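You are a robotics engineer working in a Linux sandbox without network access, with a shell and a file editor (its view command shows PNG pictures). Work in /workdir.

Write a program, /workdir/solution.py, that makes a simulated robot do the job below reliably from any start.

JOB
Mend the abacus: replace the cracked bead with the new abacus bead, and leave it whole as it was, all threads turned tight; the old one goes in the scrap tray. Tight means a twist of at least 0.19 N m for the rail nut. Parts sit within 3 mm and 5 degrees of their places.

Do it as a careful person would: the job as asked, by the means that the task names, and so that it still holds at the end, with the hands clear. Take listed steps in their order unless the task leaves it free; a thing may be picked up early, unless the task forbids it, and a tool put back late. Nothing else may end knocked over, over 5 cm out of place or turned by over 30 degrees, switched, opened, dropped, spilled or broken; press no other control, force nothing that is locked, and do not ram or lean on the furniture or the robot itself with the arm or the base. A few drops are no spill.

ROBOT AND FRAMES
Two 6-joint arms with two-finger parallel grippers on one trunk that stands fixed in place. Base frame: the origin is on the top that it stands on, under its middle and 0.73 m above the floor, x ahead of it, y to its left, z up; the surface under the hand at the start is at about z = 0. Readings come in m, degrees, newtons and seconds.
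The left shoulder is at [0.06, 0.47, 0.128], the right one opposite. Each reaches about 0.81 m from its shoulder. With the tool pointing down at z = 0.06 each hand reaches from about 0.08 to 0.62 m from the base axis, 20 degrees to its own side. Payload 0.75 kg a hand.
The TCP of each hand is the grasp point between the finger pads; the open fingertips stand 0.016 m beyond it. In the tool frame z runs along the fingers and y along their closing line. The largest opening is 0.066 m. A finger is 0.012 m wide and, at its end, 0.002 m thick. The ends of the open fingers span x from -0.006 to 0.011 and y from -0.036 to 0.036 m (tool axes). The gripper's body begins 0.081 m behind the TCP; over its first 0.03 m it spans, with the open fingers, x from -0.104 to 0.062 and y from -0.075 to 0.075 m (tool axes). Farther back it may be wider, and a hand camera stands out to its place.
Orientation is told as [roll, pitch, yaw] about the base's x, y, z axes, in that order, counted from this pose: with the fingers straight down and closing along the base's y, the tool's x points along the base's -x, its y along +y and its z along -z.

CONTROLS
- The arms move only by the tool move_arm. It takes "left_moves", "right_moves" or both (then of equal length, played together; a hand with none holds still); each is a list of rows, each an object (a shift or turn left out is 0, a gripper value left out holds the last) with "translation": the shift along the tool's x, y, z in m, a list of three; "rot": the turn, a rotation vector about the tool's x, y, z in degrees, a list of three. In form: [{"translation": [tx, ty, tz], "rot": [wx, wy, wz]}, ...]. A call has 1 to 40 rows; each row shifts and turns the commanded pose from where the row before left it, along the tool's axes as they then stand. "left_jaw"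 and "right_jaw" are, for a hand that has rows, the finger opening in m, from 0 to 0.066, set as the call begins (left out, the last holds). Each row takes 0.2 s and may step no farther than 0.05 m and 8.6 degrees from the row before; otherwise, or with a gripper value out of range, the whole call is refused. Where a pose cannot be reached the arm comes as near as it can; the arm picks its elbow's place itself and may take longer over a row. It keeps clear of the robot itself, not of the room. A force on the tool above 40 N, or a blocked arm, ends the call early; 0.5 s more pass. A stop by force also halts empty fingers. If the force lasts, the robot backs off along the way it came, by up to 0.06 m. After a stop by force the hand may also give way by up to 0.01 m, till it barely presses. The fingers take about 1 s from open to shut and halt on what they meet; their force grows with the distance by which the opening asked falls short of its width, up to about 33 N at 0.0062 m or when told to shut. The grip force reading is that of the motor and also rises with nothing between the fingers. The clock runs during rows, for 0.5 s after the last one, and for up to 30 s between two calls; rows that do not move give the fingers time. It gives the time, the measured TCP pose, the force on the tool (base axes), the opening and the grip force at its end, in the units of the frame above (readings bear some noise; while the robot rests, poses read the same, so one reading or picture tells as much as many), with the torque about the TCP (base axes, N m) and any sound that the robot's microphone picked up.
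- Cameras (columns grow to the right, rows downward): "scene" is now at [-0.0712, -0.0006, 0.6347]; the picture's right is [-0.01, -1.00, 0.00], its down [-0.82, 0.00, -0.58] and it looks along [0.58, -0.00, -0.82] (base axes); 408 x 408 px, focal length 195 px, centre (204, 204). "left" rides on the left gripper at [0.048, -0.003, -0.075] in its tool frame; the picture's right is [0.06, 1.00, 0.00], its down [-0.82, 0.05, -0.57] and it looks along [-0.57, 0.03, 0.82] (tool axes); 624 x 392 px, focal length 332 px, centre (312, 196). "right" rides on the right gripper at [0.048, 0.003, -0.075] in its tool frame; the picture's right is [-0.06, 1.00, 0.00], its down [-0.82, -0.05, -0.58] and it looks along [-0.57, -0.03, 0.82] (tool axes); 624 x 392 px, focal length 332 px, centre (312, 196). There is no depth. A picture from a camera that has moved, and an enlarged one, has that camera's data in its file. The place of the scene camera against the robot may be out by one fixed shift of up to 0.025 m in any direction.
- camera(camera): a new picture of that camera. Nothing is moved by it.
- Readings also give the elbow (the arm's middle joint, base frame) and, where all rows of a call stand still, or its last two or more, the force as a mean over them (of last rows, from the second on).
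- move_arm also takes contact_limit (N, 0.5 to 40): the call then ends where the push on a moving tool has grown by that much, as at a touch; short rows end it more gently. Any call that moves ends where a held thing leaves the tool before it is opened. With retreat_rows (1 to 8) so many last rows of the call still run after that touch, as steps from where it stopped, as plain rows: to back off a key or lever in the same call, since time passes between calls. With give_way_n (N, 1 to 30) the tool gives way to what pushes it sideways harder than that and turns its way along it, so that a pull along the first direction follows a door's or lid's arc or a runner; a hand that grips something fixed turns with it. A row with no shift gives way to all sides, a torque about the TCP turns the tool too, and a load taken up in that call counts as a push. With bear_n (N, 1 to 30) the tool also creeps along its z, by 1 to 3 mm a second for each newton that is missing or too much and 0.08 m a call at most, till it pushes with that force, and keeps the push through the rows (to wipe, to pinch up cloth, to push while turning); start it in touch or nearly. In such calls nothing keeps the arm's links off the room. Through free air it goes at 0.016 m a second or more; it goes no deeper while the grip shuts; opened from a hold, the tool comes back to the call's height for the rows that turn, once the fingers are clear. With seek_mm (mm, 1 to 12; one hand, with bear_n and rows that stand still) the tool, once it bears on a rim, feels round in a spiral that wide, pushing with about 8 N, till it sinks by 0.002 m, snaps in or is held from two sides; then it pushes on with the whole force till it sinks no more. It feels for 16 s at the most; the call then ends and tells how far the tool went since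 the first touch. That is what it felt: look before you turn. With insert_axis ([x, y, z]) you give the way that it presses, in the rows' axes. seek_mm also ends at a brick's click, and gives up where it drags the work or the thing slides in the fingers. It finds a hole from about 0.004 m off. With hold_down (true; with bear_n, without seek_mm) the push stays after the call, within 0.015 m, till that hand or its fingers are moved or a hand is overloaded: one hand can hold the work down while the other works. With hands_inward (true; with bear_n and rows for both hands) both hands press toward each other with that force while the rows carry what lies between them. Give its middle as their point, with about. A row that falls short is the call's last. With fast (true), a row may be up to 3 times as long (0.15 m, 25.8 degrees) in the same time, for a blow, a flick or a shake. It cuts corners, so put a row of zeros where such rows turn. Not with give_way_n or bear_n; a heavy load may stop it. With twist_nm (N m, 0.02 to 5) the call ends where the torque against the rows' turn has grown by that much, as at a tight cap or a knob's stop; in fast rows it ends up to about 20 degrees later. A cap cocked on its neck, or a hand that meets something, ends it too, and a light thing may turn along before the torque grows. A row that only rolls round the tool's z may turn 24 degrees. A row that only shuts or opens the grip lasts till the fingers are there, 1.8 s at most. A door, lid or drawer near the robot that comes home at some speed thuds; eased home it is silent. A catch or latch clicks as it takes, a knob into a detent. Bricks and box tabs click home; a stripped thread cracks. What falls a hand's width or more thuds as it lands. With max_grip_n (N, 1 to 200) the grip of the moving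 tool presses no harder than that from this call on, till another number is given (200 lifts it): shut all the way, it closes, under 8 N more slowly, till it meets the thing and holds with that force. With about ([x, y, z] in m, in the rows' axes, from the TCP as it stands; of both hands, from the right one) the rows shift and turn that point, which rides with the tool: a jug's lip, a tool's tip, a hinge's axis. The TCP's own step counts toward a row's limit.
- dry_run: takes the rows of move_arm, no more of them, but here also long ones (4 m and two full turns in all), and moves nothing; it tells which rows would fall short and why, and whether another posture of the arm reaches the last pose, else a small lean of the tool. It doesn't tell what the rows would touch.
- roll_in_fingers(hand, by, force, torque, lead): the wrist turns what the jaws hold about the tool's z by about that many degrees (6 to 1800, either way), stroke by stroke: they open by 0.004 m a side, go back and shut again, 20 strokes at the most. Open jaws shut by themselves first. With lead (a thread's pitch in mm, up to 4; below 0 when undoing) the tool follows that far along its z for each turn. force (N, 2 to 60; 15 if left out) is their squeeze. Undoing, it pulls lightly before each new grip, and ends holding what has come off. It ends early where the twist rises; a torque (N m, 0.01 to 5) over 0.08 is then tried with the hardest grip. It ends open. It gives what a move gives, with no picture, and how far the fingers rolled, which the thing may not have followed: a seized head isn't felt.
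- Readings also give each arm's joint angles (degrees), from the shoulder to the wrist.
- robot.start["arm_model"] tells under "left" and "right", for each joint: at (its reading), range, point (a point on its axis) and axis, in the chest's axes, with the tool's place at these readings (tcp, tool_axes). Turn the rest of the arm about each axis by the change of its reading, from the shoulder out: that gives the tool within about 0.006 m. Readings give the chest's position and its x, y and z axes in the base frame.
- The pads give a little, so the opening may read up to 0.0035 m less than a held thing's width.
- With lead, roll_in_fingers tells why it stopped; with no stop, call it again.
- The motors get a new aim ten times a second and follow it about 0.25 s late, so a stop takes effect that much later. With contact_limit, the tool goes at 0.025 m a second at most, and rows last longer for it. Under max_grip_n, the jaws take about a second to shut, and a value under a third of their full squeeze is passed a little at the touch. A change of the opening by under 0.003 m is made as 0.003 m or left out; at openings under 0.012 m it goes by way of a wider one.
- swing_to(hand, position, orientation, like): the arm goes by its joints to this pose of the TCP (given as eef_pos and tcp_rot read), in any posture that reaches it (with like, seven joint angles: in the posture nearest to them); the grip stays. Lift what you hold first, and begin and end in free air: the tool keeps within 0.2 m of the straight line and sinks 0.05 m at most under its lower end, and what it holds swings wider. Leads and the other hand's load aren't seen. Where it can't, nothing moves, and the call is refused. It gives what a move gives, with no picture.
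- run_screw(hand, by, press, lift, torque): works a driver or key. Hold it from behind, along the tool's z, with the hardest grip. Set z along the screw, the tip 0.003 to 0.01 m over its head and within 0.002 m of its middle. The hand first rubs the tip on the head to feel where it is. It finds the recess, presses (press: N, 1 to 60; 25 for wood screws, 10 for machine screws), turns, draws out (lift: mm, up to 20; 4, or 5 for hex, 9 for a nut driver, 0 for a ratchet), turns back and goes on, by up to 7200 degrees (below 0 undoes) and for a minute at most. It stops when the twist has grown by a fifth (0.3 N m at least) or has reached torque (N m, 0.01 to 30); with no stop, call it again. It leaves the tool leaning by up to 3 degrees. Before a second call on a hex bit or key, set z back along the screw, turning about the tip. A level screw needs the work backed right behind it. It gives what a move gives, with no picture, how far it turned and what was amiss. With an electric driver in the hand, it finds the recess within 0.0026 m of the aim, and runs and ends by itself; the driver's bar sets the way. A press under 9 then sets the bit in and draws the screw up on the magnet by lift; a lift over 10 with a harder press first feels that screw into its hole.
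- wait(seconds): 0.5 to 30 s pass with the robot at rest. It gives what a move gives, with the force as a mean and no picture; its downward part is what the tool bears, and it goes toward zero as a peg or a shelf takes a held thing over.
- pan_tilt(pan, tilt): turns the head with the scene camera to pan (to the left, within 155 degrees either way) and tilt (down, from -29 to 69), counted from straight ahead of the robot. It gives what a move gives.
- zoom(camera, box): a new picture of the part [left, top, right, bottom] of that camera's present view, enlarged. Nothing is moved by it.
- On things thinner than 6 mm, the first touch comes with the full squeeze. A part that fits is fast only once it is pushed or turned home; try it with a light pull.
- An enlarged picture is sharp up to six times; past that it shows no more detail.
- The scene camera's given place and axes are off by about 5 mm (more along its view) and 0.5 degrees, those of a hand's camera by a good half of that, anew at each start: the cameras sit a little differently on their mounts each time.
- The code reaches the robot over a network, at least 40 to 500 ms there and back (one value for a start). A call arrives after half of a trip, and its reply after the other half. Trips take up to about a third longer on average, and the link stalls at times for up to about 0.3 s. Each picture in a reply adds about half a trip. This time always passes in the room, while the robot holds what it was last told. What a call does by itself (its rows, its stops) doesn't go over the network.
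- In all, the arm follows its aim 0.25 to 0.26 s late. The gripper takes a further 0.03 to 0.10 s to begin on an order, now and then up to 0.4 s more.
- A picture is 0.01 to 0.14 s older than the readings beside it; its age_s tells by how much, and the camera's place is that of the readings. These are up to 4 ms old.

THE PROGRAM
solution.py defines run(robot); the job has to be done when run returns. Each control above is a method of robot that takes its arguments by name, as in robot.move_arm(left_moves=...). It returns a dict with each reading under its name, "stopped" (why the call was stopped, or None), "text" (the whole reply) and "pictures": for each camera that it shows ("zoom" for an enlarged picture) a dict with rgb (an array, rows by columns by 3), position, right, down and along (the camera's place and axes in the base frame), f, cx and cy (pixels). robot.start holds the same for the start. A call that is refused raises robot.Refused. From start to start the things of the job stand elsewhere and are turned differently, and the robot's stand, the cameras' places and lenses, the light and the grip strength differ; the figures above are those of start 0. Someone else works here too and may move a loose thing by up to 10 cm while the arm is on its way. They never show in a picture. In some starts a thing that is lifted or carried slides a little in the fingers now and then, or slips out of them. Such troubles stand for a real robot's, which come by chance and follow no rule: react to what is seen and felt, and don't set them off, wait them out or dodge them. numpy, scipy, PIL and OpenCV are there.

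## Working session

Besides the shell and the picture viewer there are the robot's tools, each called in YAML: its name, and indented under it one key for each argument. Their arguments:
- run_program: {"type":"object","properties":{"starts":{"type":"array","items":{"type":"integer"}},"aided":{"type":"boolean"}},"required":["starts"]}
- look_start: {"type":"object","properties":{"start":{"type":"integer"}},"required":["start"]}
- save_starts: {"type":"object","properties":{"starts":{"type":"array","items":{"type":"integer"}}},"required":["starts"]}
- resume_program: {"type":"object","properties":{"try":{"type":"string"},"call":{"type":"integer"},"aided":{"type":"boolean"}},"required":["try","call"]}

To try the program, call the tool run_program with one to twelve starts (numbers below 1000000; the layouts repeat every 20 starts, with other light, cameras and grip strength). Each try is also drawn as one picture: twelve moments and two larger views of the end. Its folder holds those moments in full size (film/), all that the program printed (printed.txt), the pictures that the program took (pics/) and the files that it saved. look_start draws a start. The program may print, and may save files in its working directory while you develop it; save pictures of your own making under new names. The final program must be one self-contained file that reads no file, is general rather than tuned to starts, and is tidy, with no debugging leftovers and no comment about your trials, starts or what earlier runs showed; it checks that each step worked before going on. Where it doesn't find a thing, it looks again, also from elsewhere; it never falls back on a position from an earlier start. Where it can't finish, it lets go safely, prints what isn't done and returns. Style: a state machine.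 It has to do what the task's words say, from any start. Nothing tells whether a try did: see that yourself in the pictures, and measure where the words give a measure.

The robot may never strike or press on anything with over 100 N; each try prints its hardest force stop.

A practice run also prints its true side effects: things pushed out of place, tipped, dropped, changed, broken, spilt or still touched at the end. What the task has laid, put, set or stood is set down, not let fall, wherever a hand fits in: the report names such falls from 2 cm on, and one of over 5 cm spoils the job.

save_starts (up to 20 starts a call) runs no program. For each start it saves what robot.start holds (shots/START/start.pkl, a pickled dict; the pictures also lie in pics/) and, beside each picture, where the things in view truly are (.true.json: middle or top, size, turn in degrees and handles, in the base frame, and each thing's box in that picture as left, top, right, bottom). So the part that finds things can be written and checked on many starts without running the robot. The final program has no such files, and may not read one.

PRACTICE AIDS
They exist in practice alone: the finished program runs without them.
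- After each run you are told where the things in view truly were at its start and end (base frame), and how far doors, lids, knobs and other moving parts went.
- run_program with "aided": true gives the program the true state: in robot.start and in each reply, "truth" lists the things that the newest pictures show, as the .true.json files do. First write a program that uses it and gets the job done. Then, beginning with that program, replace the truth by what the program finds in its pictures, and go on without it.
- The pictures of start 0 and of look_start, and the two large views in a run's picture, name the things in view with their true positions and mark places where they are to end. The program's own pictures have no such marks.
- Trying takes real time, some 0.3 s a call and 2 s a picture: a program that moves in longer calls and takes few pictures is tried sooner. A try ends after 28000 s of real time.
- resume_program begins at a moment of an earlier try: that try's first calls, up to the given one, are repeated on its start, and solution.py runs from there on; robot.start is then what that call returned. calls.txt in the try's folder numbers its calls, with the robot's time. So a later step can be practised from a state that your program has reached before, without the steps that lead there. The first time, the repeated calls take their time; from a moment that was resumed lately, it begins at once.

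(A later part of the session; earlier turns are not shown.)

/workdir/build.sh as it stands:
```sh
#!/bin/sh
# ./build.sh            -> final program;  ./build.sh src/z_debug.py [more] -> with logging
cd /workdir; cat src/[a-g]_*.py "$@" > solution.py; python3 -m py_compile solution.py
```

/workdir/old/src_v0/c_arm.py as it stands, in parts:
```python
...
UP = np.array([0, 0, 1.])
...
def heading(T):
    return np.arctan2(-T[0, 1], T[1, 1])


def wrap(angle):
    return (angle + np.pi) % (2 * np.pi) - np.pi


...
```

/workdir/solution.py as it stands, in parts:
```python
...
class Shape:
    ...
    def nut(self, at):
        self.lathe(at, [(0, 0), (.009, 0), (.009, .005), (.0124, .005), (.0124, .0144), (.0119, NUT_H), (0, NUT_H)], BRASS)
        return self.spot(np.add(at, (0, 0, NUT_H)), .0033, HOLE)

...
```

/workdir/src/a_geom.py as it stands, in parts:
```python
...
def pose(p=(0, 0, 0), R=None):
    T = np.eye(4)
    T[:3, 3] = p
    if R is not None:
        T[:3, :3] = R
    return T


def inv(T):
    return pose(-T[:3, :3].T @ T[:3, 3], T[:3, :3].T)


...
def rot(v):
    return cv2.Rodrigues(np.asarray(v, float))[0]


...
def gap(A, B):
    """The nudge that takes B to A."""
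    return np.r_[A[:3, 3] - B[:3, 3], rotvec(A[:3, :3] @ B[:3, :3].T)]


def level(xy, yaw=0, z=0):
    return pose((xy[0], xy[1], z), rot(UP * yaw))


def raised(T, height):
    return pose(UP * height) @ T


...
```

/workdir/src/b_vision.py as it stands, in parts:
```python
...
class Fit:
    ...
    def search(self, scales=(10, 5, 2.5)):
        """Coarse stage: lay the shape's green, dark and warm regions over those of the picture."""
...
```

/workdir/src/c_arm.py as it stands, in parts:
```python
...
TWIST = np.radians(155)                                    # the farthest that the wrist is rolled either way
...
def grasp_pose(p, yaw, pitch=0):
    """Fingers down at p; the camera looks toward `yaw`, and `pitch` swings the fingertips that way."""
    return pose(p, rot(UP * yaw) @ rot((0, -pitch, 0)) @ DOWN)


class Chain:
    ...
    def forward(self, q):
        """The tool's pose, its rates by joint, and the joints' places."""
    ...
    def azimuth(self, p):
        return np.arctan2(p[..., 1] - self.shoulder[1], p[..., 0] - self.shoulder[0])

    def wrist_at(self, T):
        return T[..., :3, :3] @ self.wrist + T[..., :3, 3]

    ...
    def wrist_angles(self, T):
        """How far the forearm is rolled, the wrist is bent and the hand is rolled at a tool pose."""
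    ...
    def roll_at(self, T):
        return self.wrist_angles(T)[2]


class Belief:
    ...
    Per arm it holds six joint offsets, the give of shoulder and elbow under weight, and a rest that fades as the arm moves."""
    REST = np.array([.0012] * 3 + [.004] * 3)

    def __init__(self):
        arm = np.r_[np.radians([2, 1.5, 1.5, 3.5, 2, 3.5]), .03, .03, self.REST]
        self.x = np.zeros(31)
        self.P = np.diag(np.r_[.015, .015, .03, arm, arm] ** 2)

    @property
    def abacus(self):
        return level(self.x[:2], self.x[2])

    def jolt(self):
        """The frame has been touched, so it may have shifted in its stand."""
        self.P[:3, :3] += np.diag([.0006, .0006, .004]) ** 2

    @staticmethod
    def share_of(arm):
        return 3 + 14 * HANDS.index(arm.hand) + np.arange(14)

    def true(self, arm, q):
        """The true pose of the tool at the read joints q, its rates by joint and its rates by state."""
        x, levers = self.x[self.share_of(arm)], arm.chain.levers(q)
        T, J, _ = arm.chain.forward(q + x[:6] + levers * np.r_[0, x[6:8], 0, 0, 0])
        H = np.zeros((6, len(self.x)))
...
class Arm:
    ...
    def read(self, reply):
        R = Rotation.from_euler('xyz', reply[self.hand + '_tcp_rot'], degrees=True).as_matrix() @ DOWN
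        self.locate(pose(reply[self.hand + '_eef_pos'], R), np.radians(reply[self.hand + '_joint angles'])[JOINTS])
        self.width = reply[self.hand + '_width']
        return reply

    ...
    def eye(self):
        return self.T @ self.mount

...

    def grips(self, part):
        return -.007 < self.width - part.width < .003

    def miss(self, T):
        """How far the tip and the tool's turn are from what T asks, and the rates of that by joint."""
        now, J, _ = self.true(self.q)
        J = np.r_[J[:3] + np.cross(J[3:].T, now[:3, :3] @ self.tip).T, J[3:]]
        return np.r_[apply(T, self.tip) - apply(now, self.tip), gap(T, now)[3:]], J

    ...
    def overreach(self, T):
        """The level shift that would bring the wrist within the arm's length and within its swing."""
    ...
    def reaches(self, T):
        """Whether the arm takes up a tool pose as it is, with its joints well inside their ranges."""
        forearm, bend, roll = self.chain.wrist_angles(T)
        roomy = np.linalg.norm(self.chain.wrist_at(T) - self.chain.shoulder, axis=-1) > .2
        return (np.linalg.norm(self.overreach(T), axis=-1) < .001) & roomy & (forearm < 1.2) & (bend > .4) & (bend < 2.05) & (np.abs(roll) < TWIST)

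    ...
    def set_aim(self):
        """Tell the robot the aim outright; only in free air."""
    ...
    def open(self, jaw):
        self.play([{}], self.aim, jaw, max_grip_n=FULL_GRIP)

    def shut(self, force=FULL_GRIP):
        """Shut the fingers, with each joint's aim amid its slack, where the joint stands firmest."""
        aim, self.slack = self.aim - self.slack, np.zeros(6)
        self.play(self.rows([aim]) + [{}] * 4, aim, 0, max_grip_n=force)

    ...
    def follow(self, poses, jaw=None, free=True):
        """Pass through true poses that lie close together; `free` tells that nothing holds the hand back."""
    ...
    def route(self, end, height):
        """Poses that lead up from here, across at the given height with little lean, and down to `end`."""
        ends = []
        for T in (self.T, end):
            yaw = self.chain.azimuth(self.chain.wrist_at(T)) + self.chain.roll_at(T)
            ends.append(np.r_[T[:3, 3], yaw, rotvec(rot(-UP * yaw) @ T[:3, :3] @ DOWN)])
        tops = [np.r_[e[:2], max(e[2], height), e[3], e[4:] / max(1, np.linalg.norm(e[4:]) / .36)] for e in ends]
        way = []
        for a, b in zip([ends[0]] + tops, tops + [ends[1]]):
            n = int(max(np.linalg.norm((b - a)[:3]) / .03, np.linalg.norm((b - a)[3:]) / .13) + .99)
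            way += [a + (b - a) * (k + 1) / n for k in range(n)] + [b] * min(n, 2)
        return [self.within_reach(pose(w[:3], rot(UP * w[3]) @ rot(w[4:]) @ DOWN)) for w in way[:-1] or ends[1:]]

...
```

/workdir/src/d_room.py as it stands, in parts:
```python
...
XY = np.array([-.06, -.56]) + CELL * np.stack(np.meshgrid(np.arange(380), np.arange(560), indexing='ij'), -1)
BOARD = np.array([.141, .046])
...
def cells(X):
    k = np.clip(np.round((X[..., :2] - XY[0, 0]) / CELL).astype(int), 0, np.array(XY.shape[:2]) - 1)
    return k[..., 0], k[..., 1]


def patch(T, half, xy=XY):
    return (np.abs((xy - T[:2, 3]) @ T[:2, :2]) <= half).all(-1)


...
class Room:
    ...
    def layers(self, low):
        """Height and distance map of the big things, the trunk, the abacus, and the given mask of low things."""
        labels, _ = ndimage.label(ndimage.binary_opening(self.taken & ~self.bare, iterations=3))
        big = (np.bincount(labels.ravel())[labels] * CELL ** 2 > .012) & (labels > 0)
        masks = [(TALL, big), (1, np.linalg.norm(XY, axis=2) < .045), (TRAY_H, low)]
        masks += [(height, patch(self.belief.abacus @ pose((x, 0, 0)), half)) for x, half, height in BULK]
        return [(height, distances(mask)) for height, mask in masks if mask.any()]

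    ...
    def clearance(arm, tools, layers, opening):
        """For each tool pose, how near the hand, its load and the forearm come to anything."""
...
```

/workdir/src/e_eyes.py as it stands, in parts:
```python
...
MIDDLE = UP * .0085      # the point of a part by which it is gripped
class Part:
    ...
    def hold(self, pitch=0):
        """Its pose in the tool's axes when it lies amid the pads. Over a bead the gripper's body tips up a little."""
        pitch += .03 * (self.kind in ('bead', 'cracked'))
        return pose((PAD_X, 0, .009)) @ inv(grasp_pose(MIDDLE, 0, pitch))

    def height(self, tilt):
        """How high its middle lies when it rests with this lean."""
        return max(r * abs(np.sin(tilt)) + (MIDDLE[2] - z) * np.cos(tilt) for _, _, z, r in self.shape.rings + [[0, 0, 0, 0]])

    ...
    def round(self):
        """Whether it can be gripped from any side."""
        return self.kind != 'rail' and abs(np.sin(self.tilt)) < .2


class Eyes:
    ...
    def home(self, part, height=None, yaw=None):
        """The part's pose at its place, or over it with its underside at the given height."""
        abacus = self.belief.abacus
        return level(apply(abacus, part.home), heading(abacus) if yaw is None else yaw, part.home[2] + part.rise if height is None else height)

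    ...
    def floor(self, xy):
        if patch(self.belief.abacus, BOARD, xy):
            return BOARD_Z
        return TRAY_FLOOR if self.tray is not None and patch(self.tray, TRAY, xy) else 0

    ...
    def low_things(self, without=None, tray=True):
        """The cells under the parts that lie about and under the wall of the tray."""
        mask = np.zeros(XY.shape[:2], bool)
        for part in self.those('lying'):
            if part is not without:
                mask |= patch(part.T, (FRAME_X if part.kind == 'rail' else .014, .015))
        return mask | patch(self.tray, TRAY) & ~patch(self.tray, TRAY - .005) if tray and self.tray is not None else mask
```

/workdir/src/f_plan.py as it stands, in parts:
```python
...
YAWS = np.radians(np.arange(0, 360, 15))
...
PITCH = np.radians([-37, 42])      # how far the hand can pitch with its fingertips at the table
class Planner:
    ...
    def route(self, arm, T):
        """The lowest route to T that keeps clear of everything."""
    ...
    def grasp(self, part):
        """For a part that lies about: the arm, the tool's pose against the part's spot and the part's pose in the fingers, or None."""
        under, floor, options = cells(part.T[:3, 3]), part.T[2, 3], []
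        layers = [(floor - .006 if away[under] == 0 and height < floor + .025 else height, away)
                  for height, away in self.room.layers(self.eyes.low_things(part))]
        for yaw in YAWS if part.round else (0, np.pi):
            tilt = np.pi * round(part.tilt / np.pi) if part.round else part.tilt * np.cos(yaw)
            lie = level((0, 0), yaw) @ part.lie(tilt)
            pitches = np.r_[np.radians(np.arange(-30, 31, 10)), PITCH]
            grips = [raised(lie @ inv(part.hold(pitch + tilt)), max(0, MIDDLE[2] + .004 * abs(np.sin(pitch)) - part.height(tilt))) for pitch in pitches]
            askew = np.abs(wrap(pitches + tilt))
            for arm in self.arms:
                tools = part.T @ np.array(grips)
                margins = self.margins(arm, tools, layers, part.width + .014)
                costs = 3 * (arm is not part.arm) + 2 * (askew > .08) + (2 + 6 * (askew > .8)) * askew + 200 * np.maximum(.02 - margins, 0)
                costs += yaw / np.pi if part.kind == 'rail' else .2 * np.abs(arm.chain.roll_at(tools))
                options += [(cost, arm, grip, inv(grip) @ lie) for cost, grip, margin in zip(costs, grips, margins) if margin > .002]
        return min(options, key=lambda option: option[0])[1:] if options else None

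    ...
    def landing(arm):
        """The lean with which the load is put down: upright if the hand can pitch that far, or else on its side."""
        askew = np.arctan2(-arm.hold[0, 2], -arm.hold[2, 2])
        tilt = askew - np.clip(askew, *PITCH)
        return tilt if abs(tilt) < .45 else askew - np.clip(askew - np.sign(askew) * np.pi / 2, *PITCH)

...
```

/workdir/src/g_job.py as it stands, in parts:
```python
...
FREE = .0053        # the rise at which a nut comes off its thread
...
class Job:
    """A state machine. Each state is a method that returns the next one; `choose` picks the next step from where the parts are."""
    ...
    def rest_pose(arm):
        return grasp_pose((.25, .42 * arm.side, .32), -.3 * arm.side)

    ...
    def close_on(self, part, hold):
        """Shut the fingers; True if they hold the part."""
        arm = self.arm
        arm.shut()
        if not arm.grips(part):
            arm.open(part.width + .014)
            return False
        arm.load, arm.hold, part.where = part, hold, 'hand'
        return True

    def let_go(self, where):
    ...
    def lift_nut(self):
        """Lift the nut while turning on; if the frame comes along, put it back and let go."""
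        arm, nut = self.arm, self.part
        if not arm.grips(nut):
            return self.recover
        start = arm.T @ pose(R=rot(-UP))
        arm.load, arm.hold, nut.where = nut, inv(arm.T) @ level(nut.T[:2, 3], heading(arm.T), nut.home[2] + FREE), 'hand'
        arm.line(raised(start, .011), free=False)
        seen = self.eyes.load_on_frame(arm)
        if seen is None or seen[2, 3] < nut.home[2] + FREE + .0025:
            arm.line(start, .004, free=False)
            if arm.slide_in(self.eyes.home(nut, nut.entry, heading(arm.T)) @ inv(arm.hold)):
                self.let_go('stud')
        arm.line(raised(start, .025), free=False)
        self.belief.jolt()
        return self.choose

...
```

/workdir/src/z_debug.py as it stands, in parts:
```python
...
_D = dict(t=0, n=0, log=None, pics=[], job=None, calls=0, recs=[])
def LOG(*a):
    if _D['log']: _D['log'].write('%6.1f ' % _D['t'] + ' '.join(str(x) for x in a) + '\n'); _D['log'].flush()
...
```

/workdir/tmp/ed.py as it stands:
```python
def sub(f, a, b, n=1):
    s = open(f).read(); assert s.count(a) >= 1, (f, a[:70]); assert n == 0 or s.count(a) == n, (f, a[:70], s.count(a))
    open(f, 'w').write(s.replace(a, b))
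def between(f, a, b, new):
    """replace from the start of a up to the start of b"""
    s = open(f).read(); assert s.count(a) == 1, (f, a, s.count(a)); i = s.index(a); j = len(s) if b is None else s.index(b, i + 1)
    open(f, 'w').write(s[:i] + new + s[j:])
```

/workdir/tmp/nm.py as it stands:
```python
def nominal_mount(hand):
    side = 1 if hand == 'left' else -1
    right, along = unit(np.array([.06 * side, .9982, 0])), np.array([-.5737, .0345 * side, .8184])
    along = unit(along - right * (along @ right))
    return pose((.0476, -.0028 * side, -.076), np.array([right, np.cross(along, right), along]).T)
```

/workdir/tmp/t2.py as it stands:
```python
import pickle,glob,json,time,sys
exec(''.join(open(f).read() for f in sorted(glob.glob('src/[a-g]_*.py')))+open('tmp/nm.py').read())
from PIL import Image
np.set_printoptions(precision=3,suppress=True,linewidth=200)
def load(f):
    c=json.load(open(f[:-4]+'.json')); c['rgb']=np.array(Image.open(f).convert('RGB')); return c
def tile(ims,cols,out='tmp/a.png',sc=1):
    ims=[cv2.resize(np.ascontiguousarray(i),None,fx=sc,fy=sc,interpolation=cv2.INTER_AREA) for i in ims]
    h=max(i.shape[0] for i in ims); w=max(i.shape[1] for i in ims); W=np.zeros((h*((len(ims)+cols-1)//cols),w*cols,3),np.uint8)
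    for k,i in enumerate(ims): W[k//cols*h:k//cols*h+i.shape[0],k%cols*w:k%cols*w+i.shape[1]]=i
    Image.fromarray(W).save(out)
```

```bash
cd /workdir && cat > tmp/cover.py <<'E'
exec(open('tmp/t2.py').read())
class R:
    class Refused(Exception): pass
    def __init__(s, n): s.start = pickle.load(open(f'shots/{n}/start.pkl','rb'))
ims = []
for n, c in [(0,(.338,.1)),(3,(.188,.15)),(4,(.288,0)),(12,(.238,.05))]:
    job = Job(R(n)); job.belief.x[:3] = *c, -np.pi/2
    eyes, plan = job.eyes, job.plan; layers = job.room.layers(np.zeros(XY.shape[:2], bool))
    part = eyes.nuts[0]
    grips = np.array([raised(level((0,0), yaw) @ inv(part.hold(p)), .001+.004*abs(np.sin(p))) for yaw in YAWS for p in np.r_[np.radians(np.arange(-30,31,10)), PITCH]])
    xs, ys = np.arange(-.2,.2,.008), np.arange(-.24,.24,.008); M = np.zeros((len(xs), len(ys), 3), np.uint8)
    for i, dx in enumerate(xs):
        for j, dy in enumerate(ys):
            xy = np.add(c, (dx, dy)); fl = eyes.floor(xy); under = cells(xy)
            if abs(dx) < .028 and abs(dy) < .13: M[i,j] = 90; continue
            if abs(dx) > .12 and abs(dy) > .2 or (abs(dx) > .1 and (i+j) % 2): continue
            L = [(fl - .006 if away[under] == 0 and h < fl + .025 else h, away) for h, away in layers]
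            tools = level(xy, 0, fl) @ grips; lvl = 0
            for arm in job.arms:
                cl = job.room.clearance(arm, tools, L, .039) > .002
                fa, bend, roll = arm.chain.wrist_angles(tools)
                base = (np.linalg.norm(arm.overreach(tools), axis=-1) < .001)
                lvl = max(lvl, 4*(cl & arm.reaches(tools)).any(), 3*(cl & base & (bend>.3) & (bend<2.1) & (np.abs(roll)<TWIST) & (fa<1.9)).any(), 2*(cl & base).any(), 1*cl.any())
            M[i,j] = [(255,0,255),(255,0,0),(255,140,0),(255,255,0),(0,200,0)][lvl]
    ims.append(cv2.resize(M[::-1,::-1], None, fx=8, fy=8, interpolation=cv2.INTER_NEAREST))
tile(ims, 2)
E
time python3 tmp/cover.py
```

```text
real	1m18.956s
user	1m18.979s
sys	0m0.123s
```

View /workdir/tmp/a.png

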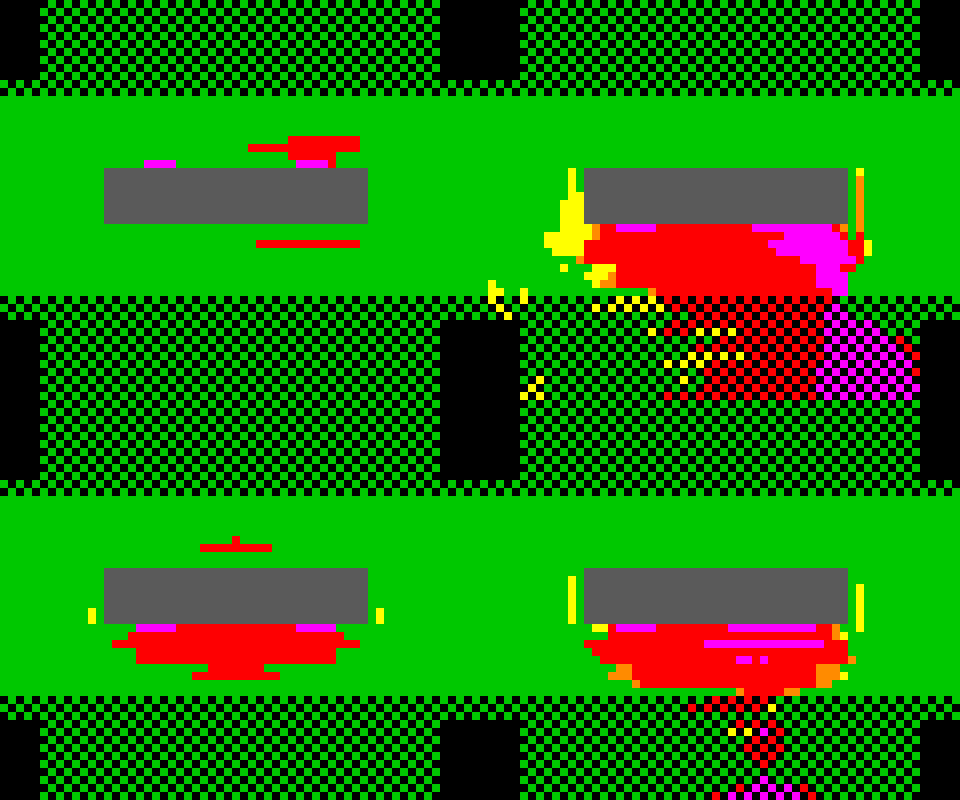

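```bash
cd /workdir; python3 - <<'E'
import pickle
s=pickle.load(open('shots/0/start.pkl','rb')); m=s['arm_model']['left']; print({k:v for k,v in m.items() if k in('range','at')})
E
```

```text
{'at': [49.93, 5.56, 0.0, 77.15, 0.1, 98.5, 49.71], 'range': [[-175.0, 175.0], [-104.0, 70.0], [0.0, 0.0], [2.0, 178.0], [-175.0, 175.0], [-105.0, 126.0], [-175.0, 175.0]]}
```

```bash
cd /workdir && cat > src/x_dry.py <<'E'


def run(robot):
    job = Job(robot); arm = job.arms[0]; arm.set_aim(); other = job.arms[1]; other.set_aim()
    other.follow(other.route(job.rest_pose(other), .32)); arm.follow(arm.route(job.rest_pose(arm), .32))
    out = open('dry.txt', 'w'); now = arm.chain.forward(arm.aim)[0]
    for pitch in (0, .7):
        for y in (.25, .2, .15, .1, .05, 0, -.05):
            line = ''
            for x in (-.02, .02, .05, .08, .1, .12, .14, .16, .18, .2):
                T = grasp_pose((0, 0, 0), 0, pitch); w = arm.chain.wrist_at(T); T = pose((x - w[0], y - w[1], .03)) @ T
                d = gap(inv(now) @ T, np.eye(4))
                try: r = robot.dry_run(left_moves=[{'translation': d[:3].tolist(), 'rot': np.degrees(d[3:]).tolist()}])['text']
                except robot.Refused as e: r = 'REFUSED ' + str(e)
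                out.write('%s %s %s az %.0f %s\n' % (pitch, x, y, np.degrees(arm.chain.azimuth(np.array([x, y, 0]))), r.replace('\n', ' | ')[:500]))
E
./build.sh src/x_dry.py
```

```text
(no output)
```

run_program:
  starts: [3]
  aided: true

```text
start 3: the program ran to its end; ended at 30 s after 144 calls; force stops 0; side effects: none; picture: runs/016_start3/film.png
truly, at the start (base frame, m): abacus beam middle [0.188, 0.15, 0.059], turned -90.0 degrees; abacus bead middle [0.264, 0.007, 0.009], turned 92.0 degrees; abacus rail middle [0.188, 0.15, 0.156], turned -90.0 degrees; rail nut middle [0.188, 0.246, 0.17], turned -90.0 degrees; rail nut middle [0.188, 0.054, 0.17], turned -90.0 degrees; soroban scrap top [0.255, -0.092, 0.004], turned 166.0 degrees; leaflet middle [0.51, 0.445, 0.133], turned -84.0 degrees; abacus frame middle [0.188, 0.15, 0.091], turned -90.0 degrees; polish tin middle [0.538, -0.37, 0.013], turned -90.0 degrees
truly, at the end (base frame, m): abacus beam middle [0.188, 0.15, 0.059], turned -90.0 degrees; abacus bead middle [0.264, 0.007, 0.009], turned 92.0 degrees; abacus rail middle [0.188, 0.15, 0.156], turned -90.0 degrees; rail nut middle [0.188, 0.246, 0.17], turned -90.0 degrees; rail nut middle [0.188, 0.054, 0.17], turned -90.0 degrees; soroban scrap top [0.255, -0.092, 0.004], turned 166.0 degrees; leaflet middle [0.51, 0.445, 0.133], turned -84.0 degrees; abacus frame middle [0.188, 0.15, 0.091], turned -90.0 degrees; polish tin middle [0.538, -0.37, 0.013], turned -90.0 degrees
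```

```bash
cd /workdir && sed -n '1p;5p;75p;115p' runs/016_start3/dry.txt | cut -c1-520; python3 - <<'E'
import re
rows={}
for l in open('/workdir/runs/016_start3/dry.txt'):
    p,x,y,_,az=l.split()[:5]; t=l.split(None,5)[5]
    m=re.search(r'([\d.]+) m',t)
    rows.setdefault((p,y),[]).append('%4s:%-7s'%(az,'ok' if 'short' not in t or 'none' in t.lower() else (m.group(1) if m else '?')))
for k,v in rows.items(): print('%-4s %-6s'%k,' '.join(v))
E
```

```text
0 -0.02 0.25 az -110 left hand would fall short: row 1 (row 1: the arm would meet the robot's body; short by 0.187 m and 8.0 degrees; no clear posture reaches the last pose from here)
0 0.1 0.25 az -80 left hand would fall short: row 1 (row 1: the arm would meet the robot's body; short by 0.024 m and 1.0 degrees; no clear posture reaches the last pose from here; it does with the tool turned by [-15.0, 0.0, 0.0] degrees about the base axes)
0.7 0.1 0.25 az -80 left hand would fall short: row 1 (row 1: the arm would meet the robot's body; short by 0.024 m and 3.0 degrees; no clear posture reaches the last pose from here; it does with the tool turned by [-11.0, 0.0, -10.0] degrees about the base axes)
0.7 0.1 0.05 az -85 left hand would fall short: row 1 (row 1: the arm would meet the robot's body; short by 0.124 m and 12.0 degrees; no clear posture reaches the last pose from here; it does with the tool turned by [-16.0, 21.0, -14.0] degrees about the base axes)
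0    0.25   -110:0.187   -100:0.142    -93:0.103    -85:0.061    -80:0.024    -75:ok       -70:ok       -66:ok       -61:ok       -58:ok     
0    0.2    -107:0.206    -98:0.162    -92:0.124    -86:0.081    -82:0.048    -77:0.007    -73:ok       -70:ok       -66:ok       -63:ok     
0    0.15   -104:0.226    -97:0.184    -92:0.147    -86:0.105    -83:0.071    -79:0.033    -76:ok       -73:ok       -69:ok       -66:ok     
0    0.1    -102:0.251    -96:0.207    -92:0.171    -87:0.129    -84:0.097    -81:0.059    -78:0.015    -75:ok       -72:ok       -69:ok     
0    0.05   -101:0.276    -95:0.232    -91:0.198    -87:0.156    -85:0.124    -82:0.089    -79:0.046    -77:ok       -74:ok       -72:ok     
0    0      -100:0.303    -95:0.261    -91:0.226    -88:0.184    -85:0.153    -83:0.117    -80:0.078    -78:0.028    -76:ok       -73:ok     
0    -0.05   -99:0.331    -94:0.29     -91:0.256    -88:0.213    -86:0.184    -83:0.148    -81:0.109    -79:0.062    -77:0.006    -75:ok     
0.7  0.25   -110:0.163   -100:0.127    -93:0.096    -85:0.056    -80:0.024    -75:ok       -70:ok       -66:ok       -61:ok       -58:ok     
0.7  0.2    -107:0.182    -98:0.147    -92:0.115    -86:0.077    -82:0.047    -77:0.007    -73:ok       -70:ok       -66:ok       -63:ok     
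0.7  0.15   -104:0.204    -97:0.168    -92:0.137    -86:0.103    -83:0.071    -79:0.035    -76:ok       -73:ok       -69:ok       -66:ok     
0.7  0.1    -102:0.228    -96:0.193    -92:0.163    -87:0.127    -84:0.097    -81:0.061    -78:0.018    -75:ok       -72:ok       -69:ok     
0.7  0.05   -101:0.254    -95:0.219    -91:0.187    -87:0.154    -85:0.124    -82:0.09     -79:0.049    -77:ok       -74:ok       -72:ok     
0.7  0      -100:0.282    -95:0.246    -91:0.217    -88:0.181    -85:0.152    -83:0.121    -80:0.081    -78:0.031    -76:ok       -73:ok     
0.7  -0.05   -99:0.311    -94:0.276    -91:0.247    -88:0.212    -86:0.183    -83:0.151    -81:0.113    -79:0.067    -77:0.006    -75:ok     
```

```bash
cd /workdir && python3 - <<'E'
exec(open('tmp/ed.py').read())
f='src/f_plan.py'
between(f, "        for yaw in YAWS if part.round else (0, np.pi):", "            askew = np.abs(wrap(pitches + tilt))", '''        pitches = np.r_[np.radians(np.arange(-30, 31, 10)), PITCH]
        for yaw in (0, np.pi) if part.kind == 'rail' else YAWS:
            crosswise = not part.round and abs(np.sin(yaw)) > .1      # such a grip only serves to move the part to a better spot
            tilt = np.pi * round(part.tilt / np.pi) if part.round else part.tilt * np.sign(np.cos(yaw))
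            lie = level((0, 0), yaw) @ part.lie(tilt)
            grips = [raised(lie @ inv(part.hold(pitch + tilt)), max(0, MIDDLE[2] + .004 * abs(np.sin(pitch)) - part.height(tilt))) for pitch in pitches]
            lie = part.lie(part.tilt) if crosswise else lie
''')
sub(f, "                costs += yaw / np.pi if part.kind == 'rail' else .2 * np.abs(arm.chain.roll_at(tools))\n",
"""                if crosswise:
                    costs = 30 + 2 * abs(np.sin(2 * yaw)) + 2 * np.abs(pitches) + 400 * np.maximum(.02 - margins, 0)
                costs += yaw / np.pi if part.kind == 'rail' else .2 * np.abs(arm.chain.roll_at(tools))
""")
sub(f, "        askew = np.arctan2(-arm.hold[0, 2], -arm.hold[2, 2])\n", "        if arm.crosswise:\n            return arm.load.tilt\n        askew = np.arctan2(-arm.hold[0, 2], -arm.hold[2, 2])\n")
f='src/c_arm.py'
between(f, "    def grips(self, part):", "    def miss(self, T):", '''    @property
    def crosswise(self):
        """Whether the pads hold the load by its faces or edges rather than by its girth."""
        return abs(self.hold[1, 2]) > .15

    def grips(self, part):
        return (.01 if self.crosswise else part.width - .007) < self.width < part.width + .003

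''')
between(f, "        tops = [np.r_[e[:2]", "            n = int(max(np.linalg.norm((b - a)[:3]) / .03", '''        sides, way = [], []
        for e in ends:
            top = np.r_[e[:2], max(e[2], height), e[3], e[4:] / max(1, np.linalg.norm(e[4:]) / .36)]
            sides.append([e] + [np.r_[(e + top)[:3] / 2, e[3:]]] * bool((top - e)[4:].any()) + [top])
        corners = sides[0] + sides[1][::-1]
        for a, b in zip(corners, corners[1:]):
''')
f='src/g_job.py'
sub(f, """        arm.shut()
        if not arm.grips(part):
            arm.open(part.width + .014)
            return False
        arm.load, arm.hold, part.where = part, hold, 'hand'
""", """        arm.shut()
        arm.hold = hold
        if not arm.grips(part):
            arm.open(part.width + .014)
            return False
        arm.load, part.where = part, 'hand'
""")
sub(f, """        if not arm.grips(nut):
            return self.recover
        start = arm.T @ pose(R=rot(-UP))
        arm.load, arm.hold, nut.where = nut, inv(arm.T) @ level(nut.T[:2, 3], heading(arm.T), nut.home[2] + FREE), 'hand'
""", """        start, arm.hold = arm.T @ pose(R=rot(-UP)), inv(arm.T) @ level(nut.T[:2, 3], heading(arm.T), nut.home[2] + FREE)
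        if not arm.grips(nut):
            return self.recover
        arm.load, nut.where = nut, 'hand'
""")
E
python3 tmp/plan.py 0 9
```

```text
0 [-103.   45.] nograsp ['nut 0'] 0.1s
0 [185. -49.] ok ['nut 180', 'l p20', 'down 118', 'l p42', 'down -11', 'l p0'] 0.9s
0 [163.   3.] ok ['bead 40', 'r p18', 'down 21', 'l p2'] 0.5s
0 [-58. -51.] nograsp ['nut 0'] 0.1s
0 [ 71. -47.] nograsp ['nut 90'] 0.1s
0 [ 65. -52.] nograsp ['bead 40'] 0.1s
0 [-151.   -9.] ok ['nut 90', 'l p37', 'down 90', 'l p37', 'down 11', 'l p0'] 0.8s
0 [77. 55.] nograsp ['nut 90'] 0.1s
0 [-28. -90.] ok ['bead 90', 'l p18', 'down 90', 'l p35', 'down 13', 'l p2'] 0.8s
3 [-50. -83.] nograsp ['nut 90'] 0.1s
3 [-26. -82.] nograsp ['nut 90'] 0.1s
3 [-44.  92.] ok ['bead 40', 'l p18', 'down 21', 'l p2'] 0.5s
3 [-144.    4.] nograsp ['nut 90'] 0.1s
3 [188. 128.] ok ['nut 90', 'l p20', 'down 90', 'l p42', 'down -11', 'l p0'] 0.9s
3 [-3. 65.] ok ['bead 40', 'l p35'] 0.1s
3 [-70. -44.] nograsp ['nut 90'] 0.1s
3 [ 52. -89.] nograsp ['nut 0'] 0.1s
3 [-118.  -53.] nograsp ['bead 0'] 0.1s
4 [-66. 110.] ok ['nut 180', 'r p37', 'down 101', 'r p42', 'down -11', 'l p0'] 1.0s
4 [85. 72.] ok ['nut 180', 'r p42', 'down 101', 'r p42', 'down -11', 'l p0'] 0.9s
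4 [ 98. -94.] ok ['bead 90', 'r p8', 'down 90', 'r p35', 'down 13', 'l p2'] 1.0s
4 [-6. 61.] ok ['nut 180', 'r p20', 'down 118', 'r p42', 'down -11', 'l p0'] 1.0s
4 [254.  43.] ok ['nut 90', 'r p30', 'down 23', 'l p0'] 0.5s
4 [-99. -53.] nograsp ['bead 0'] 0.1s
4 [-178.   59.] ok ['nut 180', 'l p37', 'down 101', 'l p42', 'down -11', 'l p0'] 0.9s
4 [196.   5.] ok ['nut 180', 'r p42', 'down 101', 'r p42', 'down -11', 'l p0'] 0.9s
4 [100. -54.] nograsp ['bead 90'] 0.1s
12 [-23. -72.] nograsp ['nut 90'] 0.1s
12 [15. 98.] ok ['nut 0', 'l p0'] 0.1s
12 [   8. -133.] ok ['bead 40', 'l p22', 'down 40', 'l p2'] 0.5s
12 [-76.  76.] ok ['nut 90', 'l p10', 'down 90', 'l p37', 'down 11', 'l p0'] 0.9s
12 [  75. -104.] ok ['nut 90', 'r p37', 'down 90', 'r p37', 'down 11', 'l p0'] 1.0s
12 [168. -83.] ok ['bead 40', 'r p2', 'down 0', 'l p2'] 0.5s
12 [-93. 127.] ok ['nut 180', 'l p37', 'down 101', 'l p42', 'down -11', 'l p0'] 0.9s
12 [ -19. -104.] ok ['nut 90', 'l p10', 'down 90', 'l p42', 'down -11', 'l p0'] 0.9s
12 [135.  72.] ok ['bead 0', 'r p18', 'down 0', 'l p2'] 0.6s
Counter({'ok': 22, 'nograsp': 14})
```

```bash
cd /workdir && python3 - <<'E'
exec(open('tmp/ed.py').read())
f='src/f_plan.py'
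sub(f, """                  for height, away in self.room.layers(self.eyes.low_things(part))]
""", """                  for height, away in self.room.layers(self.eyes.low_things(part)) if height > .01]
        lowest = MIDDLE[2] + .005 * (floor == 0 and patch(self.eyes.belief.abacus, BOARD + .022, part.T[:2, 3]))
""")
sub(f, "max(0, MIDDLE[2] + .004 * abs(np.sin(pitch))", "max(0, lowest + .004 * abs(np.sin(pitch))")
E
python3 tmp/plan.py 0 9 | grep -v " ok "; sed -n 48,80p src/f_plan.py
```

```text
0 [-103.   45.] nograsp ['nut 0'] 0.1s
0 [77. 55.] nograsp ['nut 90'] 0.1s
3 [-50. -83.] nograsp ['nut 90'] 0.1s
3 [-26. -82.] nograsp ['nut 90'] 0.1s
3 [-70. -44.] nograsp ['nut 90'] 0.1s
3 [ 52. -89.] nograsp ['nut 0'] 0.1s
3 [-118.  -53.] nograsp ['bead 0'] 0.1s
12 [-23. -72.] nograsp ['nut 90'] 0.1s
Counter({'ok': 28, 'nograsp': 8})
                    eye, spot = apply(abacus @ T, arm.mount[:3, 3]), apply(abacus, target)
                    if self.eyes.bulk.cast(eye, unit(spot - eye)[None])[0][0] > np.linalg.norm(spot - eye):
                        return arm, T
        return None

    def grasp(self, part):
        """For a part that lies about: the arm, the tool's pose against the part's spot and the part's pose in the fingers, or None."""
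        under, floor, options = cells(part.T[:3, 3]), part.T[2, 3], []
        layers = [(floor - .006 if away[under] == 0 and height < floor + .025 else height, away)
                  for height, away in self.room.layers(self.eyes.low_things(part)) if height > .01]
        lowest = MIDDLE[2] + .005 * (floor == 0 and patch(self.eyes.belief.abacus, BOARD + .022, part.T[:2, 3]))
        pitches = np.r_[np.radians(np.arange(-30, 31, 10)), PITCH]
        for yaw in (0, np.pi) if part.kind == 'rail' else YAWS:
            crosswise = not part.round and abs(np.sin(yaw)) > .1      # such a grip only serves to move the part to a better spot
            tilt = np.pi * round(part.tilt / np.pi) if part.round else part.tilt * np.sign(np.cos(yaw))
            lie = level((0, 0), yaw) @ part.lie(tilt)
            grips = [raised(lie @ inv(part.hold(pitch + tilt)), max(0, lowest + .004 * abs(np.sin(pitch)) - part.height(tilt))) for pitch in pitches]
            lie = part.lie(part.tilt) if crosswise else lie
            askew = np.abs(wrap(pitches + tilt))
            for arm in self.arms:
                tools = part.T @ np.array(grips)
                margins = self.margins(arm, tools, layers, part.width + .014)
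                costs = 3 * (arm is not part.arm) + 2 * (askew > .08) + (2 + 6 * (askew > .8)) * askew + 200 * np.maximum(.02 - margins, 0)
                if crosswise:
                    costs = 30 + 2 * abs(np.sin(2 * yaw)) + 2 * np.abs(pitches) + 400 * np.maximum(.02 - margins, 0)
                costs += yaw / np.pi if part.kind == 'rail' else .2 * np.abs(arm.chain.roll_at(tools))
                options += [(cost, arm, grip, inv(grip) @ lie) for cost, grip, margin in zip(costs, grips, margins) if margin > .002]
        return min(options, key=lambda option: option[0])[1:] if options else None

    @staticmethod
    def landing(arm):
        """The lean with which the load is put down: upright if the hand can pitch that far, or else on its side."""
        if arm.crosswise:
```

```bash
cd /workdir && python3 - <<'E'
exec(open('tmp/ed.py').read())
f='src/z_debug.py'
sub(f, "def run(robot):\n    _D['log'] = open('log.txt', 'w'); _D['job'] = job = Job(robot)", '''class _Spy:
    def __init__(s, r): s._r = r
    def __getattr__(s, k): return getattr(s._r, k)
    def camera(s, **k):
        r = s._r.camera(**k); t = r.get('truth') or []
        _D['truth'] = t = t.get('things', []) if isinstance(t, dict) else t
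        odd = [(x['name'][-8:], x['centre'], x.get('tilt')) for x in t if ('bead' in x['name'] or 'nut' in x['name'] or 'rail' in x['name']) and (x.get('tilt') or 0) > 12]
        if odd: LOG('      TRUTH', odd)
        return r
def run(robot):
    _D['log'] = open('log.txt', 'w'); _D['job'] = job = Job(_Spy(robot))''')
E
./build.sh src/z_debug.py
```

```text
(no output)
```

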